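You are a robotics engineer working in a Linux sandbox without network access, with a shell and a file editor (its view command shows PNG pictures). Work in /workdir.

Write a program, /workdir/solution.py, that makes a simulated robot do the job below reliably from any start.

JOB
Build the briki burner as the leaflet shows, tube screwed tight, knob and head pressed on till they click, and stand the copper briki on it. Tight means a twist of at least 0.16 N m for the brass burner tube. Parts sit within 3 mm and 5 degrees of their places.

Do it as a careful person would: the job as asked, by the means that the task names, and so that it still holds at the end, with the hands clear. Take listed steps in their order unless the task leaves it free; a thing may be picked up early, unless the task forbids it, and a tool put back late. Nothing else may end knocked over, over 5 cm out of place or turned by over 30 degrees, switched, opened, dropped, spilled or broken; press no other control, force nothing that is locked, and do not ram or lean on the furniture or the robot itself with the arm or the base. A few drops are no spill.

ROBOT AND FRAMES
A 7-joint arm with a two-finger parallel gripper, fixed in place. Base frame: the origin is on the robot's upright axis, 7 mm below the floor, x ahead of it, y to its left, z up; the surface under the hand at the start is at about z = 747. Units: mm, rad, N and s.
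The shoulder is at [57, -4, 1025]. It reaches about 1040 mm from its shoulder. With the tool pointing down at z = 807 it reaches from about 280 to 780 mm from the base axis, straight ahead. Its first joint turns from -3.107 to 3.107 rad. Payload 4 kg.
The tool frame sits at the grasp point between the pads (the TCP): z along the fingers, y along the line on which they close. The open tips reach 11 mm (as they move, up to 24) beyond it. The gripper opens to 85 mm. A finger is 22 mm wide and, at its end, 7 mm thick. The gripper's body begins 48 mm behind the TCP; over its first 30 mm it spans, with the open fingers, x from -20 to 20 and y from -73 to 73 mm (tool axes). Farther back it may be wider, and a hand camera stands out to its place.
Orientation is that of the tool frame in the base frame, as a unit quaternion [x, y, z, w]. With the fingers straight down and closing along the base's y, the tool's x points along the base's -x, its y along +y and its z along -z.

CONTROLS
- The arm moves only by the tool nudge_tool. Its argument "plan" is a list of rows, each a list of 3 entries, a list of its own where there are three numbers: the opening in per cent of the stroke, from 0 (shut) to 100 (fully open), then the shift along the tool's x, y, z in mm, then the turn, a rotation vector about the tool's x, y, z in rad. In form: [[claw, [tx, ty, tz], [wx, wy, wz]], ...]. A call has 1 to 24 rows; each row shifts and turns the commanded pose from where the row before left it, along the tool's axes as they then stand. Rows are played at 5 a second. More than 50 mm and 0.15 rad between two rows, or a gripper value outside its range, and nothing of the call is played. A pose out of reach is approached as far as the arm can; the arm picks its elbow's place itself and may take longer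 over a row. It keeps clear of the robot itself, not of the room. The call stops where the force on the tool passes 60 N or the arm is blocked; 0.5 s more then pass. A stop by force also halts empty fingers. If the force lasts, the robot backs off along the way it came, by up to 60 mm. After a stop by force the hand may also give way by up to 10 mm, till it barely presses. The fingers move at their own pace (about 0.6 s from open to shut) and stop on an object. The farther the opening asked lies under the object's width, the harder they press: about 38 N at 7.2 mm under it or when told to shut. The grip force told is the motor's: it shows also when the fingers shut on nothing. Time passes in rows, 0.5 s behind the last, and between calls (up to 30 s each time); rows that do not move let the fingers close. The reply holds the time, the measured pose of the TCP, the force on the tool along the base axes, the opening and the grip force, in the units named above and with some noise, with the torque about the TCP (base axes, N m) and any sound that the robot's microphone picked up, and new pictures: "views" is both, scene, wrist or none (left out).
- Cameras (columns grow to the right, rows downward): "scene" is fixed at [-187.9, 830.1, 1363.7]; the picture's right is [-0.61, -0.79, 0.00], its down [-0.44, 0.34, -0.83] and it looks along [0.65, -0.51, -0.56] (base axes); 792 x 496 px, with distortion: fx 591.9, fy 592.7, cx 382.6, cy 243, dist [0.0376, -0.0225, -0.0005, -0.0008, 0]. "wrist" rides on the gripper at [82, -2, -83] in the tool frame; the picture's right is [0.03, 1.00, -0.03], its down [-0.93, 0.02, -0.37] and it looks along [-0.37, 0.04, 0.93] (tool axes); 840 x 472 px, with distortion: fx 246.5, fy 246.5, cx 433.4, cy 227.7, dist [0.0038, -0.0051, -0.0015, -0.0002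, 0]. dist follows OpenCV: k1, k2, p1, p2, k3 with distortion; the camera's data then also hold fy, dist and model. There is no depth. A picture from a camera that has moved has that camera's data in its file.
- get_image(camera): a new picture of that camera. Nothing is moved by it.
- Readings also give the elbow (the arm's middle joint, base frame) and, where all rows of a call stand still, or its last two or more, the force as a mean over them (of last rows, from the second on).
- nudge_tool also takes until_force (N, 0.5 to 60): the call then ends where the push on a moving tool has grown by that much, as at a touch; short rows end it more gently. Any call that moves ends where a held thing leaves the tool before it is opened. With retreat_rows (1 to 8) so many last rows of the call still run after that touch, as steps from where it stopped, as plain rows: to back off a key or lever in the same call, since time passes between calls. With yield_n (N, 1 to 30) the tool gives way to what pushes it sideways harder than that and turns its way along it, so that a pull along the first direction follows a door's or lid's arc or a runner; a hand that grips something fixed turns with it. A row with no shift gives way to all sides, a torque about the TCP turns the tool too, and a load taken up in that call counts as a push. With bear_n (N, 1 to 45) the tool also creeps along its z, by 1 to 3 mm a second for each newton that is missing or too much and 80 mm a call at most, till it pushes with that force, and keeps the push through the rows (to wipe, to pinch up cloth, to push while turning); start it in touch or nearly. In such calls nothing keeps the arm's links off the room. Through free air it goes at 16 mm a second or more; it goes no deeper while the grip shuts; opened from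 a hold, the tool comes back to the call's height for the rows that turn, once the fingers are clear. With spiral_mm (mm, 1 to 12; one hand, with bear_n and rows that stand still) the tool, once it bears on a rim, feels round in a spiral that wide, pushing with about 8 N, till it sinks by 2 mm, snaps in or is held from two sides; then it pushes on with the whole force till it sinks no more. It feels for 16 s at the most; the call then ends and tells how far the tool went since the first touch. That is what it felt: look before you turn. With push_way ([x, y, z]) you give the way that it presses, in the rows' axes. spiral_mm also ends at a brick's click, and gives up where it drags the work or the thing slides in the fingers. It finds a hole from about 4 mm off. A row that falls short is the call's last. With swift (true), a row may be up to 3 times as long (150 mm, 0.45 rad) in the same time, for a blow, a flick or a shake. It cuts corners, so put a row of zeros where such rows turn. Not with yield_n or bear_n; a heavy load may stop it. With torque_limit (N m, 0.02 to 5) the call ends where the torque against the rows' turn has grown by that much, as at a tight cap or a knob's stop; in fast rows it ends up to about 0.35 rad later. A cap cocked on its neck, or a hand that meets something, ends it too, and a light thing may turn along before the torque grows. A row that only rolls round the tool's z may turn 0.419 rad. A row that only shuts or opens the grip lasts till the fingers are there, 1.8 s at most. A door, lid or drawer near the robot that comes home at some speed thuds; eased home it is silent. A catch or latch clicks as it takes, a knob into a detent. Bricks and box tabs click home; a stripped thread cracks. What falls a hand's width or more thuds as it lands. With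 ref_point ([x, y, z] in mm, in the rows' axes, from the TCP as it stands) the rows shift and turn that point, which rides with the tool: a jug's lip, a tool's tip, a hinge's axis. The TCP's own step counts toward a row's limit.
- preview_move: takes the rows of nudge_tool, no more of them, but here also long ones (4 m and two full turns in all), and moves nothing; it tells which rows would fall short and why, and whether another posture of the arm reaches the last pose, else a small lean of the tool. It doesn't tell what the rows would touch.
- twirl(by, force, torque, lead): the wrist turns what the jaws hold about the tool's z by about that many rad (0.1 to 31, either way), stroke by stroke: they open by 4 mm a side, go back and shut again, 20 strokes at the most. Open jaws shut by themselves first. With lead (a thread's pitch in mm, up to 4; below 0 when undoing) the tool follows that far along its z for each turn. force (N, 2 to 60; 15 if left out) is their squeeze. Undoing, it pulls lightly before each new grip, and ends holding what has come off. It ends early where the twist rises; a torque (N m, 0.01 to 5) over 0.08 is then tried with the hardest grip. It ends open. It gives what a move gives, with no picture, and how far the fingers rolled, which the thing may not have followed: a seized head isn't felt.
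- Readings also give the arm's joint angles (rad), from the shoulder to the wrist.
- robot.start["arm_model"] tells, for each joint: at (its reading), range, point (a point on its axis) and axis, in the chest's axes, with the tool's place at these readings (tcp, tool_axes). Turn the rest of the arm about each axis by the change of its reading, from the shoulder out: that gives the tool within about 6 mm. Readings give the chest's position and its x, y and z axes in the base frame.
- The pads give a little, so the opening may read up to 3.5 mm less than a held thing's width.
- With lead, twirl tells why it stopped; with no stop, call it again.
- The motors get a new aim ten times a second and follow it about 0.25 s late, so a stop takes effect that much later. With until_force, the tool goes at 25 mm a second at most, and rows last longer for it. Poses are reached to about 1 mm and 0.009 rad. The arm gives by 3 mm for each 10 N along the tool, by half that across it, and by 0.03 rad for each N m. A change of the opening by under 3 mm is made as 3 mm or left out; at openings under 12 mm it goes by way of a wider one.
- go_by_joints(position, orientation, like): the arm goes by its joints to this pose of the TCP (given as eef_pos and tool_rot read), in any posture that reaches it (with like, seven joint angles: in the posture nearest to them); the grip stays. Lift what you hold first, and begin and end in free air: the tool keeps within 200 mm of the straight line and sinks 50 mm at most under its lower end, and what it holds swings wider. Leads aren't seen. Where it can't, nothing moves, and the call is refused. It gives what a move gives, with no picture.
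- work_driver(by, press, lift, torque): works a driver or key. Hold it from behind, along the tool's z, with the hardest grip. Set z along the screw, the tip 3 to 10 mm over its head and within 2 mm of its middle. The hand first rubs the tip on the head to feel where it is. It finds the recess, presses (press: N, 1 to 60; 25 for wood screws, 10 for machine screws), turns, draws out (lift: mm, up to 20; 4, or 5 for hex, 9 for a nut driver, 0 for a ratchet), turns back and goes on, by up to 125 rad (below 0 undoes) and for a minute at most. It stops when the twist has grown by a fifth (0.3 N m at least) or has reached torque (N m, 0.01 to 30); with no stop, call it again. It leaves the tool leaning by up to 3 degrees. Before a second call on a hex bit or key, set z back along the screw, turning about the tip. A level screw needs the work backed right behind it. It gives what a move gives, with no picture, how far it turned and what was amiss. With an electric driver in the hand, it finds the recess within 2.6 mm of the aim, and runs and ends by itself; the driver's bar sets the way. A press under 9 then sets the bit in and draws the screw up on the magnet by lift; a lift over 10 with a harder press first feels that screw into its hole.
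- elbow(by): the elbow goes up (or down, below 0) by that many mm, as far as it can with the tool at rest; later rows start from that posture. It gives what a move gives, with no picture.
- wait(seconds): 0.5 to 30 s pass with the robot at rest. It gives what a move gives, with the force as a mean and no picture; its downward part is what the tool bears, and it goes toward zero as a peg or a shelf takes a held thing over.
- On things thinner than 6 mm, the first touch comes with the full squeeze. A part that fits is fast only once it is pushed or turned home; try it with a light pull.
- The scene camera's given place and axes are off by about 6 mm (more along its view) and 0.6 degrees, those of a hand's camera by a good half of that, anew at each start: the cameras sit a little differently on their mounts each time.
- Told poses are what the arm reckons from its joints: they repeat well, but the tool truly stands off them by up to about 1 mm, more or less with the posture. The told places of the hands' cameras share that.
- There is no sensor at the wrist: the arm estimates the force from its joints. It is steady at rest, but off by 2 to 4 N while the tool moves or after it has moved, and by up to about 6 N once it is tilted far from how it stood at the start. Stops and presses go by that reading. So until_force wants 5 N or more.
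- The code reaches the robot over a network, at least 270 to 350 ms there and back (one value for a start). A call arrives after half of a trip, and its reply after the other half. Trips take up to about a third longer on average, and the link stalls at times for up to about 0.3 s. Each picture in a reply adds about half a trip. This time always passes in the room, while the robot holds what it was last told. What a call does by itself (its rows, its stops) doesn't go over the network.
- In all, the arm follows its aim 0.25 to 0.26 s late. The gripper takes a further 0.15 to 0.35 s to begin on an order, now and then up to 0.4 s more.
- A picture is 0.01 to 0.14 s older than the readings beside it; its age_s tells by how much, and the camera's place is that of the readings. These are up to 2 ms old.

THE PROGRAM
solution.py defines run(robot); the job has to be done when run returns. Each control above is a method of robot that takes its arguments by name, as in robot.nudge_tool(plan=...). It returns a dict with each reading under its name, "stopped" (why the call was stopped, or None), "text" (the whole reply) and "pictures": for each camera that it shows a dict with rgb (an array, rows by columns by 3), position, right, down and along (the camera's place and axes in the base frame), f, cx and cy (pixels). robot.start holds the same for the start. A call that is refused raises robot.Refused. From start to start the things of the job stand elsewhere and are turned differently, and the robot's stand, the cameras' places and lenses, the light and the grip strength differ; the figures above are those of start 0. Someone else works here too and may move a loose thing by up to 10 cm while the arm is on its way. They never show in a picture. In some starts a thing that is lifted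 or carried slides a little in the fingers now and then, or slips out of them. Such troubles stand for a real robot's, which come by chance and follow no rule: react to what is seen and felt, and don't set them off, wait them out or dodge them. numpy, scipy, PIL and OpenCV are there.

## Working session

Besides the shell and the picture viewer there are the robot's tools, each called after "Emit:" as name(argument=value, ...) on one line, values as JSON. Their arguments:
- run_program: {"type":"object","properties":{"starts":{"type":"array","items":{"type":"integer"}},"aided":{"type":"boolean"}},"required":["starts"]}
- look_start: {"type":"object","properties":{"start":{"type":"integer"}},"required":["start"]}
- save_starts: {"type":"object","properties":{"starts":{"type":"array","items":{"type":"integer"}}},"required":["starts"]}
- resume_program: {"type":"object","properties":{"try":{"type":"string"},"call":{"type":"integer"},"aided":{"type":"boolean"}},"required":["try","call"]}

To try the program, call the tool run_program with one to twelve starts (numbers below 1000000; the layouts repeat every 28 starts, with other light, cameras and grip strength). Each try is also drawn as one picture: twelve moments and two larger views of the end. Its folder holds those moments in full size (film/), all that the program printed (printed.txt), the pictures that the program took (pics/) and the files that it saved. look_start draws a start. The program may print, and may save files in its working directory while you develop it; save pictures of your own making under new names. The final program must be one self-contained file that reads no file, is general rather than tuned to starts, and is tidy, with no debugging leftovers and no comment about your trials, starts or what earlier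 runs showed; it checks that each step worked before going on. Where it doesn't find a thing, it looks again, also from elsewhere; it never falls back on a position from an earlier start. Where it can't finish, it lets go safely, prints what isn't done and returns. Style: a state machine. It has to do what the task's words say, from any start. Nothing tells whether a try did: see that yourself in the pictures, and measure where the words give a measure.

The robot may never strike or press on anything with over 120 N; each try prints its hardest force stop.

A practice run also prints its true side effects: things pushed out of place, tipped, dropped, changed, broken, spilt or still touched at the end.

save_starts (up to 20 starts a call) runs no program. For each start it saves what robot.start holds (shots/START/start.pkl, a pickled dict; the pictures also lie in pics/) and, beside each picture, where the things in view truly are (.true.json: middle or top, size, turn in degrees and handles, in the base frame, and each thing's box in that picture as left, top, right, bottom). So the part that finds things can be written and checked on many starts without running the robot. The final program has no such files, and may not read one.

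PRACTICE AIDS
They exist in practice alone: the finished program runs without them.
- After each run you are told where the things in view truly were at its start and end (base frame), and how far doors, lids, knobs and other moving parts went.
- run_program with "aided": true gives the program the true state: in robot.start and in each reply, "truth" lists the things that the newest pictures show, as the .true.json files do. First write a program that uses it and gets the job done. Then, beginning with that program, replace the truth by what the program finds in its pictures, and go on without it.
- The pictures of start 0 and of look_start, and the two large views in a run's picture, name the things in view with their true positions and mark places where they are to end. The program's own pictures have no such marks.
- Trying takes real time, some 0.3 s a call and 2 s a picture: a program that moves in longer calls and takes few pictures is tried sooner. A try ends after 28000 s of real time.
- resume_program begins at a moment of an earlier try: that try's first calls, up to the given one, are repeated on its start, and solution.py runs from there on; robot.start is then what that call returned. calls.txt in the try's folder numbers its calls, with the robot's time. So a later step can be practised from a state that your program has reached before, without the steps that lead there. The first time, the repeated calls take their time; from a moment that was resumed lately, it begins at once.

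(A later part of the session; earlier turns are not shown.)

```bash
cd /workdir; sed -n 1081,1600p solution.py
```

```text
    """The same pose for a round thing, but with its x axis rolled towards a way."""
    if kind not in ROUND or abs(way @ pose.axis) > 0.999:
        return pose
    return pose @ Pose(R=about_z(bearing(way @ pose.R)))


def belief(fit):
    return fit.quality * fit.inside * fit.outside


class Bench:
    """The table's height, the scale of the set, and the place of each thing that is not in the hand.

    A place is the name of the thing's carrier, or None for the table, and its pose on that.
    """

    def __init__(self):
        self.centre = np.array(SEARCH_CENTRE)
        self.mount = np.zeros(6)
        self.places = {}
        self.clutter = None
        self.first_views, self.first_solids = [], []
        self.doubted = []
        self.rescale(0.95)

    @property
    def table(self):
        return self.centre[2]

    def rescale(self, scale):
        self.scale = scale
        self.shapes = {kind: shape.scaled(scale) for kind, shape in SHAPES.items()}

    def sized(self, pose):
        return Pose(self.scale * pose.p, pose.R)

    def shape(self, name):
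        return self.shapes[kind_of(name)]

    def below(self, point):
        return np.array([point[0], point[1], self.table])

    def pose_at(self, carrier, pose):
        return self.pose(carrier) @ pose if carrier else pose

    def pose(self, name):
        return self.pose_at(*self.places[name])

    def carrier(self, name):
        return self.places[name][0]

    def put(self, name, pose, carrier=None):
        self.places[name] = carrier, self.pose(carrier).inverse() @ pose if carrier else pose

    def riders(self, carrier):
        return [name for name in self.places if self.carrier(name) == carrier]

    def is_vacant(self, carrier, pose, name):
        """Whether no other thing than the named one is at a place."""
        return all(norm(self.places[other][1].p - pose.p) > 12 for other in self.riders(carrier) if other != name)

    def host(self, name, pose):
        """The name of what a thing at this pose would be stuck in; None if it has room."""
        probes = pose(self.shape(name).probes)
        for other in self.riders(None):
            if other != name and self.shape(other).distance(self.pose(other).inverse()(probes)).min() < -2:
                return other
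        return None

    def solids(self, names):
        return [solid for name in names for solid in self.shape(name).at(self.pose(name))]

    def skins(self, without):
        """Points on the surfaces of all things but the named ones."""
        skins = [self.pose(name)(self.shape(name).skin) for name in self.places if name not in without]
        return np.vstack([np.zeros((0, 3)), *skins])

    def middle(self, name):
        return self.pose(name)(self.shape(name).probes.mean(0))

    def top(self, *names):
        return np.vstack(self.solids(names))[:, 2].max()

    def slots(self, lean):
        """The poses in which a support can stand in the block: for each slot, both ways round."""
        return [[self.sized(Pose([0, k * SLOT_PITCH, SLOT_FLOOR], about_z(yaw) @ about_y(lean)))
                 for yaw in (0, np.pi)] for k in (-1, 0, 1)]

    # ------------------------------------------------------------ measuring a thing where it was last seen

    def faced(self, name, views, pose):
        """The pose, with the handle put right if it is that of the briki standing up."""
        if name == "briki" and pose.tilt < 0.1:
            return face_briki(nearest_views(views, pose.p + 70 * Z), pose, self.scale)
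        return pose

    def before(self, name, view):
        """The solids that may hide some of a thing in a view."""
        foot, distance = np.vstack(self.solids([name]))[:, 2].min(), norm(self.middle(name) - view.camera.p)
        return self.solids(self.riders(name)) + [
            solid for solid in self.solids(self.places.keys() - {name})
            if solid[:, 2].max() > foot + 5 and norm(solid.mean(0) - view.camera.p) < distance]

    def sight(self, name, view, screens=(), if_hidden=False):
        """Measures a thing where it was last seen; tells whether it is there."""
        pose, screens = self.faced(name, [view], self.pose(name)), [*screens, *self.before(name, view)]
        if name == "tank":
            return self.sight_tank([view], screens, 0.01) > 0
        if self.carrier(name) == "block":
            least = 0.3 if self.sight("block", view) else 0.5
            return self.slotted([view], self.pose(name)) > least
        turns = not is_round(kind_of(name), pose)
        shape = self.shapes["upright tube"] if name == "tube" and not turns else self.shape(name)
        for _ in range(3):
            fit = Fit([view], shape, level(pose), (4, 4, 0, 0.05 * turns), 8, screens)
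            pose = fit.pose
            if norm(fit.values) < 4 or fit.inside < 0.3:
                break
        if fit.shown < 0.1:
            return if_hidden
        least = {"block": 0.5, "head": 0.35}.get(name, 0.2)
        if fit.quality * fit.inside < least or self.is_other_way_up(name, [view], pose):
            return False
        self.put(name, pose, self.carrier(name))
        return True

    def sight_tank(self, views, screens, play):
        """Measures the tank by its sockets, with so much play in its turn; tells how many points bear it out.

        Where the sockets are hidden, the tank's outline tells whether it has stayed.
        """
        place = level(self.pose("tank"))
        fit = Fit(views, self.shapes["sockets"], place, (3, 3, 0, play), 5, screens)
        if fit.count < 20:
            fit = Fit(views, self.shapes["drum"], place, (5, 5, 0, 0), 5, screens)
            return int(fit.quality * fit.inside > 0.25 and norm(fit.values) < 3)
        if fit.quality < 0.7:
            return 0
        self.put("tank", fit.pose)
        return fit.quality * fit.count

    def centre_tank(self, views, play=0.0):
        """Measures the tank by its outline, for when parts hide its sockets. A shift under play counts as none."""
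        screens = self.solids(self.riders("tank"))
        fit = Fit(views, self.shapes["drum"], level(self.pose("tank")), (5, 5, 0, 0), 5, screens)
        if fit.quality * fit.inside > 0.5 and norm(fit.values) > play:
            self.put("tank", fit.pose)

    def sight_seated(self, name, views):
        """How well views bear out a part on or just above its seat, from 0 to 1, and its pose."""
        kind, shape = kind_of(name), self.shape(name)
        if kind == "support":
            shape = shape.above(self.scale * (SOCKET_TOP - SOCKET_FLOOR + 5))
        spread = (4, 4, 0, 0.02) if kind == "briki" else (0.5, 0.5, 6, 0)
        fit = Fit(views, shape, level(self.faced(name, views, self.pose(name))), spread, 6)
        return fit.quality * fit.inside * (fit.shown > 0.3 and -5 < fit.values[2] < 30), fit.pose

    def slotted(self, views, pose):
        """How well views bear out a support that stands in the block at this pose, or leans aside from it."""
        shape = self.shapes["support"].above(self.scale * (BLOCK_TOP - SLOT_FLOOR + 6))
        fits = [Fit(views, shape, level(pose @ Pose(R=turn(lean * X))), (1, 1, 1, 0.03), 3)
                for lean in (0, -0.06, 0.06)]
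        return max(fit.quality * fit.inside for fit in fits)

    # ------------------------------------------------------------ searching

    def spot(self, name, views, centre, reach, screens=(), may_be_upset=True):
        """Searches views for a thing resting within reach of centre; tells how sure it is of it, from 0 to 1."""
        if name == "tank":
            return float(self.spot_tank(views, centre, reach, screens))
        kind, shape, centre, options = kind_of(name), self.shape(name), self.below(centre), []
        screens = [*screens, *self.solids(self.places.keys() - {name, *self.riders(name)})]
        for rest in RESTS[kind]:
            for fit in search(views, shape, self.sized(rest), centre, reach, is_round(kind, rest), screens=screens):
                sureness = belief(fit) * self.likelihood(name, views, fit.pose)
                if sureness > 0.25 and fit.shown > 0.55 and not self.host(name, fit.pose):
                    options.append((sureness * (0.6 if self.is_doubted(name, fit.pose) else 1), fit.pose))
            if options and not may_be_upset:
                break
        sureness, pose = max(options, key=by_rating, default=(0, None))
        if options:
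            self.put(name, self.faced(name, views, pose))
        return sureness

    def spot_propped(self, name, views, centre):
        """Searches views for a small part that leans or lies on another near centre; tells whether it is there."""
        views = nearest_views(views, centre, 4)
        if name in ("tank", "block", "briki") or len(views) < 3:
            return False
        fits = search_propped(views, self.shape(name), self.below(centre), 170, self.skins([name]))
        sureness, pose = max(((fit.quality * fit.inside * (fit.shown > 0.7) * self.likelihood(name, views, fit.pose),
                               fit.pose) for fit in fits), key=by_rating)
        if sureness > 0.7:
            self.put(name, rolled(name, pose, -Z), self.host(name, pose) if pose.tilt < 0.2 else None)
        return sureness > 0.7

    def spot_drum(self, views, centre, reach, rise=0.0, sizes=(1,)):
        """Where the tank stands, but not how it is turned; rise and sizes allow for an unsure height and scale."""
        shapes = [self.shapes["drum"].scaled(size) for size in sizes]
        fits = [fit for shape in shapes for fit in search(views, shape, Pose(), self.below(centre), reach, True, rise)]
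        best = max(fits, key=belief, default=None)
        return Pose(self.below(best.pose.p)) if best and belief(best) > 0.1 else None

    def spot_tank(self, views, centre, reach, screens):
        found = self.spot_drum(views, centre, reach)
        if not found:
            return False
        views, options = nearest_views(views, found.p + 70 * Z), []
        for pose in (Pose(found.p, self.pose("tank").R), face_tank(views, found, self.scale)):
            self.put("tank", pose)
            support = self.sight_tank(views, [*screens, *self.solids(self.riders("tank"))], 0.1)
            options.append((support * (0.8 if options else 1), self.pose("tank")))
        support, pose = max(options, key=by_rating)
        self.put("tank", pose)
        return support > 0

    def spot_supports(self, names, views):
        """Gives the names to the supports that stand in the block."""
        views = nearest_views(views, self.middle("block") + 50 * Z)
        found = [max(((self.slotted(views, self.pose_at("block", pose)), pose) for pose in ways), key=by_rating)
                 for ways in self.slots(SLOT_LEAN)]
        for name in self.riders("block"):
            del self.places[name]
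        places = [("block", pose) for score, pose in sorted(found, key=by_rating, reverse=True) if score > 0.4]
        self.places.update(zip([name for name in names if name not in self.places], places))

    def likelihood(self, name, views, pose):
        """From 0 to 1, how likely it is that what has a thing's outline at this pose is that thing.

        It speaks against it if the paint was there from the first, when it belonged to something that is no part.
        The ends of a knob on its side look alike, so it is taken to point the way it did.
        """
        probes, paint = pose(self.shape(name).probes), self.shape(name).paint
        staleness = mean_of(view.paint_on(probes, paint, self.first_solids) for view in self.first_views)
        is_reversed = name == "knob" and name in self.places and pose.axis @ self.pose(name).axis < -0.5
        weight = 0.85 if pose.tilt > 3 or is_reversed else 1
        return weight * (1 - 0.6 * staleness) * (not self.is_other_way_up(name, views, pose))

    def doubt(self, name):
        """Notes that a closer look or the fingers did not bear out a thing's pose."""
        self.doubted.append((name, self.pose(name)))

    def is_doubted(self, name, pose):
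        return any(name == other and norm(pose.p - there.p) < 8 and pose.axis @ there.axis > 0.99
                   for other, there in self.doubted)

    def is_other_way_up(self, name, views, pose):
        """Whether a knob or head on end belies its pose: the underside is dark in the middle, as a nut is."""
        if name not in PRESSED or not is_round(name, pose):
            return False
        top = pose(10 * self.scale * Z) + 8 * self.scale * Z
        dips = [np.median(view.colours(view.project(top + ring(9, 0, 12))[None])[..., 2])
                - view.colours(view.project(grid(top, 3, 1)))[..., 2].min() for view in nearest_views(views, top)]
        return bool(dips) and (np.mean(dips) < 0.25 if pose.tilt > 3 else np.mean(dips) > 0.5)


class Room:
    """Tells how near the robot comes to the things on the bench."""

    AMPLE = 30.0

    def __init__(self, bench, kinematics, without=()):
        self.table, self.kinematics = bench.table, kinematics
        self.trees = cKDTree(bench.skins(without)), bench.clutter.tree

    def gap(self, points, radii=0.0, doubt=6.0):
        """The least gap round balls; doubt allows for the clutter being only roughly known."""
        bound = np.max(radii) + self.AMPLE + doubt
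        known, rough = ((tree.query(points, distance_upper_bound=bound)[0] - radii).min() for tree in self.trees)
        return min(known, rough - doubt, self.AMPLE)

    def clearance(self, pose, opening):
        """The least gap round the hand and forearm; below 0 if they touch the table."""
        q = self.kinematics.postures(pose)[0]
        balls = hand_balls(round(opening))
        points = np.vstack([pose(balls[:, :3]), np.linspace(*self.kinematics.chain(q)[:2], 8)])
        radii = np.r_[balls[:, 3], np.full(8, 55)]
        if (points[:, 2] - radii).min() < self.table + 0.5:
            return -1.0
        return min(self.gap(points[pick], radii[pick], doubt) for pick, doubt in ((radii < 10, 2), (radii >= 10, 6)))

    def hardship(self, poses, opening):
        """A cost for taking the hand through poses; infinite if it can't be done."""
        slack = min(self.kinematics.slack(pose) for pose in poses)
        clearance = self.AMPLE
        for pose in poses:
            if slack < 0 or clearance < 2:
                break
            clearance = min(clearance, self.clearance(pose, opening))
        if slack < 0 or clearance < 2:
            return np.inf
        roll = abs(self.kinematics.solve(poses[0])[6])
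        return 2 * max(0, 0.35 - slack) + 5 / clearance - 5 / self.AMPLE + 0.05 * roll


# ---------------------------------------------------------------- grasps

class Grasp:
    """The pads' middle line runs through point along R's z, and the tips reach up to depth beyond it.

    point and R are in the frame of a part that stands at pose; the tips keep above the height floor.
    slope is the most that the line on which the fingers close may rise.
    """

    def __init__(self, pose, floor, point, R, width, depth, least, play=18.0, cost=0.0, slope=0.3):
        self.width, self.opening = width, min(STROKE, width + play)
        self.slant = np.arccos(np.clip(-R[2, 2], -1, 1))
        down = -(pose.R @ R)[2]
        lowest = pose(point)[2] - 11 * abs(down[0]) - (self.opening / 2 + 7.5) * abs(down[1])
        reach = min(depth, (lowest - floor) / max(down[2], 0.1))
        self.is_sound = reach >= least and down[2] > 0.5 and abs(down[1]) < (0.7 if width < 15 else slope)
        self.tool = Pose(point + R[:, 2] * (reach - tip_reach(width)), R)
        self.cost = cost + 0.3 * self.slant + 1.5 * abs(down[1]) + 0.7 * np.arccos(np.clip(down[2], -1, 1))


def rough_grasps(kind, pose, scale, ground):
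    """Ways to get hold of a round part that has rolled against something; they only serve to lay it down anew."""
    radius, _, length = scale * SHAPES[kind].corners.max(0)
    depth, found = min(9, 25 - radius), []
    for skew, lean, shift in itertools.product(np.arange(0, TAU, TAU / 16), np.arange(0, TAU, TAU / 36), (-8, 0, 8)):
        R = turn(skew * X) @ about_y(lean)
        width = 2 * radius * abs(np.cos(skew)) + length * abs(np.sin(skew))
        cost = 1 + abs(shift) / 8 + 2 * abs(np.sin(2 * skew))
        found.append(Grasp(pose, ground + 1.5, length / 2 * Z + shift * R[:, 0], R, width, depth, depth - 5, 9, cost))
        found[-1].slant = np.pi
    return found


def grasps_of(kind, pose, scale, ground):
    """The ways to take a part that stands at pose on something of the height ground, the best first."""
    def turned(yaws, slants):
        return [fingers_down(yaw) @ about_y(slant) for yaw in np.radians(yaws) for slant in np.radians(slants)]

    all_round, any_slant, s = np.arange(0, 360, 15), np.arange(-180, 180, 7.5), scale
    if kind == "support":
        holds = (((1, 0, 73), 14, 0), ((-2, 0, 84), 14, 0.5), ((0, 0, 73), 2, 1), ((0, 0, 45), 2, 1.5),
                 ((0, 0, 20), 2, 2))
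        width, least = SUPPORT_THICKNESS * s, 8 - 7 * pose.tilt
        found = [Grasp(pose, ground + 1.5, s * np.array(point), R, width, depth, least, 18, cost)
                 for R in turned((0, 180), any_slant) for point, depth, cost in holds]
        for R in turned((90, 270), any_slant):
            # One that lies flat is too thin for slanted pads, but for their lower corners.
            aside = 10 * np.sign((pose.R @ R)[2, 0].round(2)) * R[:, 0] * (abs(pose.R[2, 1]) > 0.9)
            holds = (((0, 0, 68), 12.7, 9, 1), ((0, 0, 68), 12.7, 0.5, 1.5), ((-14.75, 0, 91), 42.2, 9, 2),
                     ((0, 0, 25), 12.7, 9, 2.5))
            found += [Grasp(pose, ground + 1, s * np.array(point) + aside, R, width * s, depth, 0, 14, cost)
                      for point, width, depth, cost in holds]
    elif kind == "briki" and pose.tilt < 1:
        found = [Grasp(pose, ground + 3, s * 77 * Z, R, 2 * BRIKI_RIM * s, 14, 8, 20, 0.5 * abs(R[1, 1]))
                 for R in turned(all_round, any_slant)]
    elif kind == "briki":
        found = [Grasp(pose, ground + 1.5, s * 20 * Z, R, 77.5 * s, depth, 3, cost=cost, slope=0.7)
                 for R in turned(any_slant, any_slant) for depth, cost in ((12, 0), (5, 0.5))]
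        end_on = [about_z(roll) @ turn(side * X) for roll in np.radians(any_slant) for side in (TAU / 4, -TAU / 4)]
        found += [Grasp(pose, ground + 1.5, s * 39 * Z, R, s * BRIKI_HEIGHT, -12, -18, cost=2) for R in end_on]
    else:
        height, width, depth, least = {"knob": (12 * s, 27 * s, 7, 0), "head": (15.5 * s, 35.8 * s, 10, 3),
                                       "shield": (11 * s, 80.6 * s, 8, 0),
                                       "tube": (16 * s + 15.5, 21.2 * s, 9, -2)}[kind]
        if pose.tilt > 3:
            height, width = 4 * s, width - 2.6 * s * (kind == "head")
        yaws = all_round if abs(pose.axis[2]) > 0.9 else np.add.outer((0, 180), np.arange(-16, 17, 4)).ravel()
        slants = any_slant[abs(any_slant) < 125] if kind == "tube" else any_slant  # beyond, the pads meet its knurl
        found = [Grasp(pose, ground + 1.5, height * Z, R, width, depth, least) for R in turned(yaws, slants)]
        found += rough_grasps(kind, pose, scale, ground) if abs(pose.axis[2]) < 0.9 else []
    return sorted((grasp for grasp in found if grasp.is_sound), key=lambda grasp: grasp.cost)


def cheapest(options, hardship, enough=0.0):
    """Of (cost, option) pairs in rising order, the one with the least cost plus hardship, or with little enough."""
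    least, best = np.inf, None
    for cost, option in options:
        if least <= max(cost, enough):
            break
        total = cost + hardship(option)
        if total < least:
            least, best = total, option
    return least, best


# ---------------------------------------------------------------- going about and looking

def aimed(target, yaw, slant, distance):
    """The tool's pose that has the hand camera looking at target."""
    R = fingers_down(yaw) @ about_y(slant)
    return Pose(target - R @ (CAMERA_IN_TOOL + distance * about_y(-0.3)[:, 2]), R)


class Hand:
    """Takes the hand about the bench clear of everything, and keeps the bench's places up to date."""

    SURVEY = ((38, 520), (10, 520), (12, 720), (36, 720), (60, 720), (66, 520))

    def __init__(self, robot, bench):
        self.robot, self.bench = robot, bench
        self.arm = Arm(robot)
        self.kinematics = self.arm.kinematics
        self.load = None
        self.hold = None
        self.slide = 0.0

    def room(self, *without):
        return Room(self.bench, self.kinematics, without)

    def carried(self):
        return self.arm.pose @ self.hold

    def take(self, name, grasp):
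        """Notes that a thing is in the fingers, which have centred it between them."""
        hold = self.arm.pose.inverse() @ self.bench.pose(name)
        self.load, self.hold, self.slide = name, rolled(name, hold + -hold(grasp.tool.p)[1] * Y, Z), 0.0
        del self.bench.places[name]

    def leave(self, place):
        """Notes that what was in the fingers is now at a place."""
        if self.load:
            self.bench.places[self.load] = place
        self.load = None

    def screens(self):
        return self.bench.shape(self.load).at(self.carried()) if self.load else []

    def look(self):
        picture = self.robot.get_image(camera="wrist")["pictures"]["wrist"]
        return View(picture, self.bench.mount, self.arm.pose, self.arm.width)

    def travel(self, goal):
        """Goes to the goal: straight if it is near, else up, across by the joints, and down."""
        arm, kinematics, room = self.arm, self.kinematics, self.room()
        load = self.hold(self.bench.shape(self.load).skin[::4]) if self.load else np.zeros((1, 3))

        def is_clear(poses, margin):
            return all(min(room.clearance(pose, arm.width), room.gap(pose(load)),
                           pose(load)[:, 2].min() - room.table) > margin for pose in poses)

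        def can_swing(first, last, margin):
            way = np.linspace(first, last, int(abs((last - first) * [6, 6, 3, 4, 3, 3, 1]).max() / 0.15) + 2)
            return kinematics.leeway(last) > -0.1 and is_clear((kinematics.chain(q)[2] for q in way), margin)

        here = arm.aim
        twist = turn_of(here.R.T @ goal.R)
        line = [Pose(here.p + t * (goal.p - here.p), here.R @ turn(t * twist)) for t in np.linspace(0.1, 1, 10)]
        posture = kinematics.nearest(goal, arm.joints)
        if (norm(twist) < 0.4 and abs(posture - arm.joints).max() < 0.7 and posture[5] * arm.joints[5] > 0
                and kinematics.leeway(posture) >= 0 and is_clear(line, 10)):
            arm.move(goal)
            return
        for height in min(here.p[2], goal.p[2]) + np.arange(0, 400, 20):
            start, end = (kinematics.raised(pose, max(0, height - pose.p[2])) for pose in (here, goal))
            last = kinematics.nearest(end, kinematics.solve(goal))
            if not can_swing(kinematics.nearest(start, arm.joints), last, 18):
                continue
            arm.move(start)
            if not can_swing(arm.joints, last, 12):
                continue
            try:
                for q in kinematics.legs(arm.joints, last)[:-1]:
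                    arm.swing(kinematics.chain(q)[2], q)
                arm.swing(end, last)
            except Refusal:
                here = arm.aim
                continue
            arm.move(goal)
            return
        raise Setback("there is no clear way for the hand")

    def free_spots(self, name):
        """(cost, spot) for some bare places within easy reach; near a thing and far from the table's edge is best."""
        bench, clutter, room = self.bench, self.bench.clutter, self.room(name)
        near = bench.below(self.carried().p if self.load else bench.pose(name).p)
        options = []
        for radius, angle in itertools.product(range(420, 730, 30), np.radians(np.arange(5, 70, 3))):
            spot = bench.below(self.kinematics.shoulder + radius * heading(angle))
            gap, cell = room.gap(spot + np.outer((25, 60, 95), Z), 50), clutter.cell(spot)
            if gap > 0 and clutter.elbow_room[cell] > 40:
                cost = norm(spot - near) / 400 + (room.AMPLE - gap) / 50 + ramp(clutter.to_edge[cell], 160, 40)
                options.append((cost, spot))
        apart = []
        for cost, spot in sorted(options, key=by_rating):
            if all(norm(spot - other) > 55 for _, other in apart):
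                apart.append((cost, spot))
        return apart[:10]

    def pressing(self, points, room):
        """The best pose that has the shut finger tips on one of the (cost, point) options."""
        options = []
        for (cost, point), yaw, slant in itertools.product(points, np.arange(-3, 3.1, 0.5), (0, 0.15, 0.3)):
            R = fingers_down(self.arm.pose.yaw + yaw) @ about_y(slant)
            tip = [-9 * (slant > 0), 0, tip_reach(0)]
            options.append((cost + 0.1 * abs(yaw) + 8 * slant, Pose(point - R @ tip, R)))
        pose = cheapest(sorted(options, key=by_rating),
                        lambda pose: room.hardship([pose + 4 * Z, pose + 35 * Z], 0))[1]
        if pose is None:
            raise Setback("there is no room for the fingers")
        return pose

    def touch_table(self):
        """The height of the table, by feel."""
        arm = self.arm
        touch = self.pressing(self.free_spots("tank"), self.room())
        arm.grip(0)
        self.travel(touch + 20 * Z)
        if not arm.feel(touch + -12 * Z, 6) or abs(arm.pose.p[2] - touch.p[2]) > 7:
            raise Setback("the table was not felt where it was seen")
        height = arm.pose.p[2] - touch.p[2] + self.bench.table
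        arm.rise(40)
        return height

    def viewpoint(self, target, distance, turn_by=0.0, slant=0.3):
        """A free pose that looks at target about as asked."""
        room, yaw = self.room(), self.kinematics.outward(target) + turn_by
        changes = sorted(itertools.product((0, 0.4, -0.4, 0.8, -0.8), (0, 0.15, -0.15, 0.3, -0.3), (0, 40, 80, 160)),
                         key=lambda change: abs(np.array(change)) @ [1, 2, 0.01])
        for more_yaw, more_slant, farther in changes:
            pose = self.kinematics.raised(aimed(target, yaw + more_yaw, slant + more_slant, distance + farther), 0)
            if self.kinematics.slack(pose) >= 0 and room.clearance(pose, self.arm.width) > 22:
                return pose
        raise Setback("there is no free place to look from")

    def look_at(self, target, distance, turn_by=0.0, slant=0.3):
```

```bash
cd /workdir; sed -n 1601,2157p solution.py
```

```text
        self.travel(self.viewpoint(target, distance, turn_by, slant))
        return self.look()

    def survey(self, offset=0):
        """Views of the whole bench from high above it."""
        arm, views = self.arm, []
        rise = self.bench.table + 330 - arm.pose.p[2]
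        if rise > 10:
            arm.move(self.kinematics.raised(arm.pose, rise))
        for angle, radius in self.SURVEY:
            yaw = np.radians(angle + offset)
            target = self.bench.below(self.kinematics.shoulder + radius * heading(yaw))
            pose = aimed(target, yaw, 0.3 if radius < 600 else 0.45, 440)
            arm.swing(pose, self.kinematics.solve(pose))
            views.append(self.look())
        return views

    def looks_round(self, name):
        """Views of a thing's place from above, then from one side after another."""
        for distance, turn_by, slant in ((260, 0, 0.3), (280, 1.2, 0), (280, -1.2, 0), (400, 0, 0.5)):
            yield self.look_at(self.bench.middle(name), distance + (90 if self.load else 0), turn_by, slant)

    def confirm(self, name):
        """The pose of a part on its seat, once the views together bear it out; None if they don't."""
        views = []
        for view in itertools.chain([self.look()], self.looks_round(name)):
            views.append(view)
            if len(views) > 2:
                self.bench.centre_tank(views, play=1.3)
            sureness, pose = self.bench.sight_seated(name, views)
            if sureness > (0.65, 0.6, 0.55, 0.55, 0.52)[len(views) - 1] and len(views) > 2 * (name == "briki"):
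                return pose
        return None

    def find(self, name):
        """Looks for a thing round its last place till it is sure of it; tells whether it is there."""
        bench, views, centre = self.bench, [], self.bench.middle(name)
        for view in self.looks_round(name):
            views.append(view)
            sureness = bench.spot(name, views[-1:] if self.load else views, bench.middle(name), 200, self.screens())
            if sureness < 0.5 and bench.spot_propped(name, views, centre):
                return True
            if sureness > (0.9, 0.9, 0.5, 0.35)[len(nearest_views(views, bench.middle(name)))]:
                break
        return sureness > 0.25

    def sight(self, name):
        """Measures a thing from where the hand is; tells whether it is still in its place.

        A hand that holds a support aslant may not see the block, which is then left to the touch.
        """
        view = self.look()
        if self.load in ("tube", *SUPPORTS):
            self.follow_slide(view)
        return self.bench.sight(name, view, self.screens(), if_hidden=name == "block")

    def follow_slide(self, view):
        """Notes how far the load has slid down in the fingers. A support shows so little that it has to be plain."""
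        pose = self.carried()
        shape = self.bench.shapes["upright tube" if self.load == "tube" else "support"]
        fits = [Fit([view], shape, level(pose + -slide * Z), (0.3, 0.3, 5, 0), 4) for slide in range(0, 41, 5)]
        options = [(fit.quality * fit.inside, fit.pose) for fit in fits]
        sureness, seen = max(options, key=by_rating)
        if sureness > (0.42 if self.load == "tube" else options[0][0] + 0.28) and pose.p[2] - seen.p[2] > 2:
            self.hold = self.arm.pose.inverse() @ seen
            self.slide += pose.p[2] - seen.p[2]


# ---------------------------------------------------------------- choosing a grasp and a target

# Where each part's foot ends up in the tank's frame, and how much higher it first meets its seat.
SEATS = {"knob": (Pose(STEM), STEM_TOP - STEM[2]),
         "tube": (Pose(BOSS_TOP * Z), STUD_TOP - BOSS_TOP),
         "shield": (Pose((BOSS_TOP + TUBE_SHOULDER) * Z), TUBE_LENGTH - TUBE_SHOULDER),
         "head": (Pose((BOSS_TOP + TUBE_SHOULDER + 2.8) * Z), TUBE_LENGTH - TUBE_SHOULDER - 2.8),
         "support": (Pose(SOCKET_FLOOR * Z), SOCKET_TOP - SOCKET_FLOOR),
         "briki": (Pose((SOCKET_FLOOR + SUPPORT_LENGTH) * Z, SOCKETS[0].R), 0.0)}
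DRAWN_BACK = Pose(-22 * Z)


class Target:
    """A place for a part, and how high above it the part meets its seat."""

    def __init__(self, carrier, pose, entry=0.0):
        self.place, self.carrier, self.entry = (carrier, pose), carrier, entry


class Planner:
    """Works out how to take one part and where to put it. Targets come as (cost, target), the cheapest first."""

    def __init__(self, hand, part):
        self.hand, self.bench, self.kinematics = hand, hand.bench, hand.kinematics
        self.part, self.kind = part, kind_of(part)
        self.found, self.shunned, self.stops = None, [], {}

    def room(self):
        return self.hand.room(self.part, *(["shield", "tube"] if self.kind == "head" else []))

    def seats(self):
        """Targets that have the part in its place on the burner."""
        bench = self.bench
        seat, entry = SEATS[self.kind]
        if self.kind == "support":
            poses = [bench.sized(socket @ seat) for socket in SOCKETS]
            options = [(0, pose) for pose in poses if bench.is_vacant("tank", pose, self.part)]
        else:
            yaws = sorted(np.radians(np.arange(-180, 180, 15)), key=abs)
            weight = 2.0 if self.kind == "briki" else 0.0
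            options = [(weight * np.sqrt(abs(yaw)), bench.sized(seat) @ Pose(R=about_z(yaw))) for yaw in yaws]
        return [(cost, Target("tank", pose, bench.scale * entry)) for cost, pose in options]

    def stands(self):
        """Targets that have the part upright, to be taken anew."""
        bench = self.bench
        if self.kind == "support":
            return [(0, Target("block", pose, bench.scale * (BLOCK_TOP - SLOT_FLOOR)))
                    for ways in bench.slots(0) for pose in ways if bench.is_vacant("block", pose, None)]
        return [(cost, Target(None, Pose(spot, about_z(yaw)))) for cost, spot in self.hand.free_spots(self.part)
                for yaw in np.radians(np.arange(0, 360, 20))]

    def laid(self, rests):
        """Targets that have the part resting on a free spot in one of these ways, but not pointing outward."""
        middle, options = self.bench.shape(self.part).probes.mean(0), []
        yaws = np.outer((1.9, 2.4, 1.5, 2.9, 1.0), (1, -1)).ravel()
        for (cost, spot), rest, yaw in itertools.product(self.hand.free_spots(self.part), rests, yaws):
            pose = Pose(spot, about_z(self.kinematics.outward(spot) + yaw - bearing(rest.axis))) @ rest
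            options.append((cost, Target(None, pose + (spot - pose(middle)) * [1, 1, 0])))
        return options

    def beds(self):
        """Targets that have the part lying, to be taken anew from another side."""
        rests = BEDS.get(self.kind, RESTS[self.kind])
        return self.laid([self.bench.sized(rest) for rest in rests if abs(rest.axis[2]) < 0.5])

    def clearings(self):
        """Targets that have the part tilted as it was found, but within easy reach and with more room round it."""
        corners = self.bench.shape(self.part).corners
        return self.laid([Pose(-(corners @ self.found.R[2]).min() * Z, self.found.R)])

    def stages(self):
        """Where the part can be taken, the best first: a method that lists targets, and how slanted a grasp may be."""
        return [(self.seats, {"tube": 0.01, "head": 0.3}.get(self.kind, 0.7)), (self.stands, 1.2),
                (self.beds, np.pi), (self.clearings, np.pi)]

    def instead_of(self, targets):
        """The stage to fall back on when the part in the hand can't be got to these targets."""
        return {self.stands: self.beds, self.beds: self.clearings}.get(targets, self.stands)

    def awkwardness(self, target):
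        """A cost for a stop on the way from which the part is hard to take on to the next stage."""
        pose = self.bench.pose_at(*target.place) @ Pose(R=about_y(SLOT_LEAN * (target.carrier == "block")))
        key = (*pose.p.round(), 0 if is_round(self.kind, pose) else pose.R.round(2).tobytes())
        if target.carrier != "tank" and key not in self.stops:
            targets, greatest_slant = self.stages()[int(pose.tilt > 1)]
            usual = 1 + pose.tilt
            self.stops[key] = np.clip(self.best_grasp(pose, targets(), greatest_slant, usual)[0] - usual, 0, 10)
        return self.stops.get(key, 0.0)

    def best_target(self, targets, hold, width, room):
        def hardship(target):
            tool = self.bench.pose_at(*target.place) @ hold.inverse()
            cost = room.hardship([tool, tool @ DRAWN_BACK, tool + (target.entry + 25) * Z], min(STROKE, width + 6))
            return cost if cost == np.inf else cost + self.awkwardness(target)

        return cheapest(targets, hardship)

    def best_grasp(self, pose, targets, greatest_slant, enough=0.0):
        """The cost of taking the part from a pose to one of the targets, and the grasp for it."""
        bench, room, shape = self.bench, self.room(), self.bench.shape(self.part)
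        onward = {}

        def hardship(grasp):
            tool = pose @ grasp.tool
            cost = room.hardship([tool, tool + 45 * Z], grasp.opening)
            if cost == np.inf:
                return cost
            balls = hand_balls(round(grasp.opening))
            for rise in range(0, 45, 7):
                if (shape.distance(grasp.tool(balls[:, :3]) + rise * pose.R[2]) - balls[:, 3]).min() < 0.5:
                    return np.inf
            alike = (*grasp.tool.R[2].round(2), grasp.tool.p[2] // 4) if self.kind in ROUND else grasp
            if alike not in onward:
                hold = rolled(self.kind, grasp.tool.inverse(), Z)
                onward[alike] = self.best_target(targets, hold, grasp.width, room)[0]
            return cost + onward[alike] + sum(norm(turn_of(tool.R.T @ other)) < 0.5 for other in self.shunned)

        lowest = pose(shape.corners)[:, 2].min()
        grasps = grasps_of(self.kind, pose, bench.scale, bench.table if lowest < bench.table + 15 else lowest + 1.5)
        return cheapest([(grasp.cost, grasp) for grasp in grasps if grasp.slant <= greatest_slant], hardship, enough)

    def way(self):
        """A grasp, and the method that lists its targets: the seat if it can be reached, else a stop on the way."""
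        self.found, self.stops = self.bench.pose(self.part), {}
        for targets, greatest_slant in self.stages():
            cost, grasp = self.best_grasp(self.found, targets(), greatest_slant)
            if cost < np.inf:
                return grasp, targets
        raise Setback("there is no way to take it")


# ---------------------------------------------------------------- the job

STEPS = ["knob", "tube", "shield", "head", *SUPPORTS, "briki"]
PROPS = ("tank", "block", "briki")  # what a fallen part may lean on or hide behind
SEATED = 0.1  # N m: the twist that tells that the tube has run down its thread
TIGHT = 0.2  # N m: the twist that the job asks for, and a margin
THREAD = 24.0  # rad from the thread's start to its end
PATIENCE = 30


class Job:
    """The state machine. Each state is a method that returns the next state."""

    def __init__(self, robot):
        self.bench = Bench()
        self.hand = Hand(robot, self.bench)
        self.arm, self.kinematics = self.hand.arm, self.hand.kinematics
        self.todo = list(STEPS)
        self.planner = Planner(self.hand, self.todo[0])
        self.survey_offsets, self.props = itertools.cycle((0, 12, -12)), itertools.cycle(PROPS)
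        self.allowances = itertools.chain((0.55, 0.6, 0.7), itertools.repeat(0.8))  # shares of the tolerance
        self.overview = self.grasp = self.targets = self.target = None
        self.is_measured = self.is_fast = False
        self.tries = self.misses = self.screwed = 0

    def run(self):
        state = self.survey
        while state:
            try:
                state = state()
            except Setback as setback:
                print(f"{self.part}: {setback}")
                self.tries += 1
                state = self.recover if self.tries < PATIENCE else self.give_up

    @property
    def part(self):
        return self.planner.part

    @property
    def kind(self):
        return self.planner.kind

    @property
    def goal(self):
        """The part's pose at its target."""
        return self.bench.pose_at(*self.target.place)

    @property
    def height(self):
        """How far the part in the hand is above its target."""
        return self.hand.carried().p[2] - self.goal.p[2]

    def is_at_seat(self, point, within):
        """Whether the part is bound for the burner, and a point is so near the upright through its seat."""
        return self.target and self.target.carrier == "tank" and norm((point - self.goal.p)[:2]) < within

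    # ------------------------------------------------------------ getting to know the bench

    def survey(self):
        self.overview = self.hand.survey(next(self.survey_offsets))
        return self.take_stock if self.is_measured else self.measure

    def measure(self):
        """Looks at the tank from all round and touches the table, for the scale, the camera's mount and the height."""
        bench, hand = self.bench, self.hand
        tank = bench.spot_drum(self.overview, bench.centre, SEARCH_REACH, rise=20, sizes=(0.93, 1, 1.07))
        if tank is None:
            raise Setback("the tank was not found")
        bench.put("tank", tank)
        bench.clutter = Clutter(self.overview, bench.centre, [])
        top, aside = tank.p + 70 * Z, heading(self.kinematics.outward(tank.p) + TAU / 4)
        views = [hand.look_at(top + shift * aside, distance, turn_by, slant) for shift, distance, turn_by, slant
                 in ((0, 270, 0, 0.3), (80, 190, 0, 0.5), (0, 190, 2, 0), (-80, 180, 0, 0), (0, 190, -2, 0))]
        tank, scale = calibrate(views, tank, bench.scale, 30)
        bench.centre[2] = tank.p[2]
        bench.centre[2] = hand.touch_table()
        tank, scale = calibrate(views, Pose(bench.below(tank.p)), scale, 0)
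        bench.rescale(scale)
        bench.put("tank", tank)
        self.is_measured = True
        return self.take_stock

    def take_stock(self):
        """Finds the parts that are still to be fitted; everything else is clutter. A lost one gets a closer look."""
        bench, views = self.bench, self.overview
        for name in self.todo:
            bench.places.pop(name, None)
        if self.tries:
            bench.spot("tank", views, bench.centre, SEARCH_REACH)
        if bench.spot("block", views, bench.centre, SEARCH_REACH):
            bench.spot_supports([name for name in SUPPORTS if name in self.todo], views)
        for name in reversed(self.todo):
            if name not in bench.places:
                may_be_upset = self.tries and kind_of(name) == self.kind
                bench.spot(name, views, bench.centre, SEARCH_REACH, may_be_upset=may_be_upset)
        for name, prop in itertools.product(self.todo, PROPS):
            if name not in bench.places and prop in bench.places:
                bench.spot_propped(name, views, bench.middle(prop))
        earlier = bench.clutter.heights if bench.first_views else 0
        bench.clutter = Clutter(views, bench.centre, bench.solids(bench.places), earlier)
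        if not bench.first_views and all(name in bench.places for name in STEPS):
            bench.first_views, bench.first_solids = views, bench.solids(bench.places)
        if self.tries and self.part in bench.riders(None):
            self.hand.find(self.part)
        return self.choose

    # ------------------------------------------------------------ fitting a part

    def choose(self):
        """Plans how to take the part. A fallen support waits till the others have left the block."""
        self.tries += 1
        if self.tries > PATIENCE:
            return self.give_up
        if self.kind == "support" and self.part not in self.bench.riders("tank") + self.bench.riders("block"):
            self.planner.part = next(iter(self.bench.riders("block")), self.part)
        if self.part not in self.bench.places:
            raise Setback("it was not found")
        if self.kind in (*PRESSED, "tube") and self.is_at_seat(self.bench.pose(self.part).p, 4):
            return self.check
        self.grasp, self.targets = self.planner.way()
        return self.approach

    def approach(self):
        """Comes down over the part and measures it twice on the way."""
        self.arm.grip(self.grasp.opening)
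        for go, rise in ((self.hand.travel, 110), (self.arm.move, 45)):
            go(self.kinematics.raised(self.bench.pose(self.part) @ self.grasp.tool, rise))
            if not self.hand.sight(self.part):
                self.planner.shunned += [self.arm.pose.R] * (self.tries > 2)
                self.bench.doubt(self.part)
                raise Setback("it is no longer where it was seen")
        return self.pick

    def close_on(self, pose):
        """Feels its way down to the part at this pose and shuts the fingers. A grasp that fails is shunned."""
        arm, tool = self.arm, pose @ self.grasp.tool
        self.planner.shunned.append(tool.R)
        arm.move(tool + 35 * Z)
        if arm.feel(tool, 10) and arm.pose.p[2] > tool.p[2] + 2.5:
            raise Setback("the fingers met something on the way down")
        arm.grip(0)
        if abs(arm.width - self.grasp.width) > 4.5:
            arm.grip(max(self.grasp.opening, arm.width + 8))
            self.bench.doubt(self.part)
            raise Setback("the fingers did not close on it")
        self.planner.shunned.pop()

    def pick(self):
        hand, arm = self.hand, self.arm
        self.close_on(self.bench.pose(self.part))
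        hand.take(self.part, self.grasp)
        self.target, self.misses, self.screwed = None, 0, 0
        self.is_fast = arm.clicked = False
        arm.rise(45)
        return self.carry

    def carry(self):
        """Takes the part over its target, above everything that may have been moved meanwhile."""
        bench, hand, planner = self.bench, self.hand, self.planner
        self.target = planner.best_target(self.targets(), hand.hold, self.arm.width, planner.room())[1]
        if self.target is None:
            raise Setback("there is no way to put it there")
        rise = max(bench.top(*bench.places) + 20 - self.goal.p[2], self.target.entry + 25)
        hand.travel(self.kinematics.raised(self.goal @ hand.hold.inverse(), rise))
        if self.target.carrier and not hand.sight(self.target.carrier):
            raise Setback(f"the {self.target.carrier} is no longer where it was seen")
        return self.lower

    def lower(self):
        """Lowers the part till it touches; where it has met the rim of its seat, feels round for the way in."""
        hand, arm, target = self.hand, self.arm, self.target
        above = self.goal @ hand.hold.inverse() + (target.entry + 20) * Z
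        is_far = norm(above.p - arm.pose.p) > 20
        is_early = arm.feel(above, 9, 5)
        if target.carrier and is_far and not hand.sight(target.carrier):
            raise Setback(f"the {target.carrier} is no longer where it was seen")
        tool = self.goal @ hand.hold.inverse()
        if not is_early:
            arm.feel(tool + (target.entry + 14) * Z)
        for _ in range(2):
            if self.height > target.entry + 2 and not arm.feel(tool + -(8 + hand.slide / 3) * Z) and target.carrier:
                raise Setback("it met nothing where its seat should be")
        rim = target.entry / 2 if self.kind == "support" else target.entry - 1.5
        if target.entry and self.height + hand.slide > rim and not arm.clicked:
            arm.bear(12, spiral_mm=3 + 3 * self.misses)
            if self.height > rim and "sank" not in str(arm.reply["stopped"]) and not arm.clicked:
                # What has slid far only swings in the fingers under a wider search, so it is taken anew.
                self.misses += 2 * (self.height + hand.slide > target.entry + 15)
                raise Setback("it did not go into its seat")
        if target.carrier == "tank" and self.kind == "tube":
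            return self.screw
        if target.carrier == "tank" and self.kind in PRESSED:
            arm.push(12)
            self.is_fast = arm.clicked and self.height < 1
        return self.release

    def release(self):
        """Lets go, draws the fingers back, and rises."""
        arm = self.arm
        arm.grip(self.grasp.width + 6)
        self.hand.leave(self.target.place)
        if self.grasp.slant > 0.7:
            arm.move(arm.aim @ DRAWN_BACK, 12)
        arm.rise(50)
        if self.target.carrier == "tank":
            return self.check
        return self.find if self.kind == "support" or self.goal.tilt > 1 else self.choose

    def screw(self):
        """Turns the tube down on its stud till it is tight. If it binds early it is cocked, and is undone again."""
        hand, arm = self.hand, self.arm
        if not hand.load:
            arm.grip(self.grasp.opening)
            hand.travel(self.goal @ self.grasp.tool + 55 * Z)
            self.close_on(self.goal + 3 * Z)
        arm.bear(10)
        hand.leave(self.target.place)
        for _ in range(3):
            angle, twist = arm.twirl(20, SEATED)
            self.screwed += angle
            if twist:
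                twist = self.tighten()
                break
        print(f"tube: turned by {self.screwed:.0f} rad, to a twist of {twist:.2f} N m")
        self.is_fast = twist > TIGHT and self.screwed > THREAD / 2
        if twist > TIGHT and not self.is_fast:
            self.screwed = max(0, self.screwed + arm.twirl(-self.screwed - 2)[0])
        arm.grip(self.grasp.opening)
        arm.rise(50)
        hand.find("tank")
        return self.check

    def tighten(self):
        """Gives the seated tube a short last turn, and tells the twist.

        If the pads or the tank slip, takes the tube by its knurl and presses the tank onto the table.
        """
        arm, width = self.arm, 2 * KNURL_RADIUS * self.bench.scale
        twist = arm.twirl(0.45)[1]
        if twist > TIGHT:
            return twist
        arm.grip(width + 9)
        arm.feel(arm.pose + (self.goal.p[2] + 9 * self.bench.scale + tip_reach(width) - arm.pose.p[2]) * Z, 8)
        return arm.wrench()

    def press(self):
        """Pushes the part home with the shut finger tips."""
        bench, hand, arm = self.bench, self.hand, self.arm
        top = self.goal.p + bench.shape(self.part).corners[:, 2].max() * Z
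        tool = hand.pressing([(0, top)], self.planner.room())
        arm.grip(0)
        hand.travel(tool + 35 * Z)
        arm.feel(tool + -6 * Z)
        arm.push(50)
        self.is_fast = arm.clicked or abs(arm.pose.p[2] - tool.p[2]) < 1.2
        arm.rise(50)
        return self.check

    def check(self):
        """Looks whether the part sits in its place, and sees to what is still amiss."""
        bench = self.bench
        bench.places[self.part] = self.target.place
        seen = self.hand.confirm(self.part)
        if seen is None:
            self.hand.find("tank")
            bench.put(self.part, Pose(bench.below(self.goal.p)))
            raise Setback("it is not in its place")
        off = seen.p - self.goal.p
        if self.kind in PRESSED:
            remedy = None if self.is_fast else self.press
        elif self.kind == "tube":
            remedy = None if self.is_fast else self.screw
        elif self.kind == "briki":
            share = max(norm(off) / 3, abs(wrap(seen.yaw - self.goal.yaw)) / np.radians(5))
            remedy = None if share < next(self.allowances) else self.choose
        else:
            remedy = None if off[2] < self.target.entry / 2 else self.choose
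        if remedy is None:
            return self.go_on
        bench.put(self.part, seen, "tank")
        self.tries += 1
        return remedy if self.tries < PATIENCE else self.give_up

    def go_on(self):
        print(f"{self.part}: {'clicked home' if self.arm.clicked else 'in its place'}")
        self.bench.places[self.part] = self.target.place
        self.todo.remove(self.part)
        if not self.todo:
            return self.finish
        self.planner, self.target, self.tries = Planner(self.hand, self.todo[0]), None, 0
        return self.centre if self.part == "briki" else self.choose

    def centre(self):
        """Measures the tank once more, since the briki in the hand will hide it."""
        self.bench.centre_tank(list(itertools.islice(self.hand.looks_round("tank"), 3)))
        return self.choose

    # ------------------------------------------------------------ setbacks and the end

    def recover(self):
        """Backs off, and goes on from what the fingers tell."""
        bench, hand, arm = self.bench, self.hand, self.arm
        if hand.load:
            with contextlib.suppress(Setback):
                arm.grip(0)
        if hand.load and arm.width < self.grasp.width / 2:
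            where = (arm.last_holding + arm.pose.p) / 2
            hand.leave(self.target.place if self.is_at_seat(where, 20) else (None, Pose(bench.below(where))))
        arm.rise(np.clip(bench.table + 300 - arm.pose.p[2], 0, 50))
        if not self.is_measured:
            return self.survey
        if not hand.load:
            return self.find
        self.misses += 1
        if not self.target or self.target.carrier and not hand.find(self.target.carrier) or self.misses > 2:
            self.targets, self.misses = self.planner.instead_of(self.targets), 0
        return self.carry

    def find(self):
        """Looks for the part round its last place, or round a thing that may hide it; then all over the bench."""
        bench, hand = self.bench, self.hand
        if self.part not in bench.places:
            prop = next(name for name in self.props if name in bench.places)
            bench.put(self.part, Pose(bench.below(bench.middle(prop))))
        elif self.tries % 6 == 0:
            return self.survey
        if bench.carrier(self.part) == "tank":
            hand.find("tank")
            return self.check
        if bench.carrier(self.part) != "block":
            return self.choose if hand.find(self.part) else self.survey
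        if not hand.find("block"):
            return self.survey
        bench.spot_supports(bench.riders("block"), list(itertools.islice(hand.looks_round("block"), 2)))
        return self.choose

    def give_up(self):
        """Puts down what the hand holds."""
        hand, arm = self.hand, self.arm
        if hand.load:
            self.targets = self.planner.stands
            with contextlib.suppress(Setback):
                self.carry()
            with contextlib.suppress(Setback):
                arm.feel(Pose(self.bench.below(arm.pose.p), arm.pose.R))
                arm.grip(self.grasp.opening)
        return self.finish

    def finish(self):
        with contextlib.suppress(Setback):
            self.arm.rise(np.clip(self.bench.table + 400 - self.arm.pose.p[2], 0, 60))
        print(f"Not done: {', '.join(self.todo)}." if self.todo else "The burner is built and the briki stands on it.")


def run(robot):
    Job(robot).run()
```

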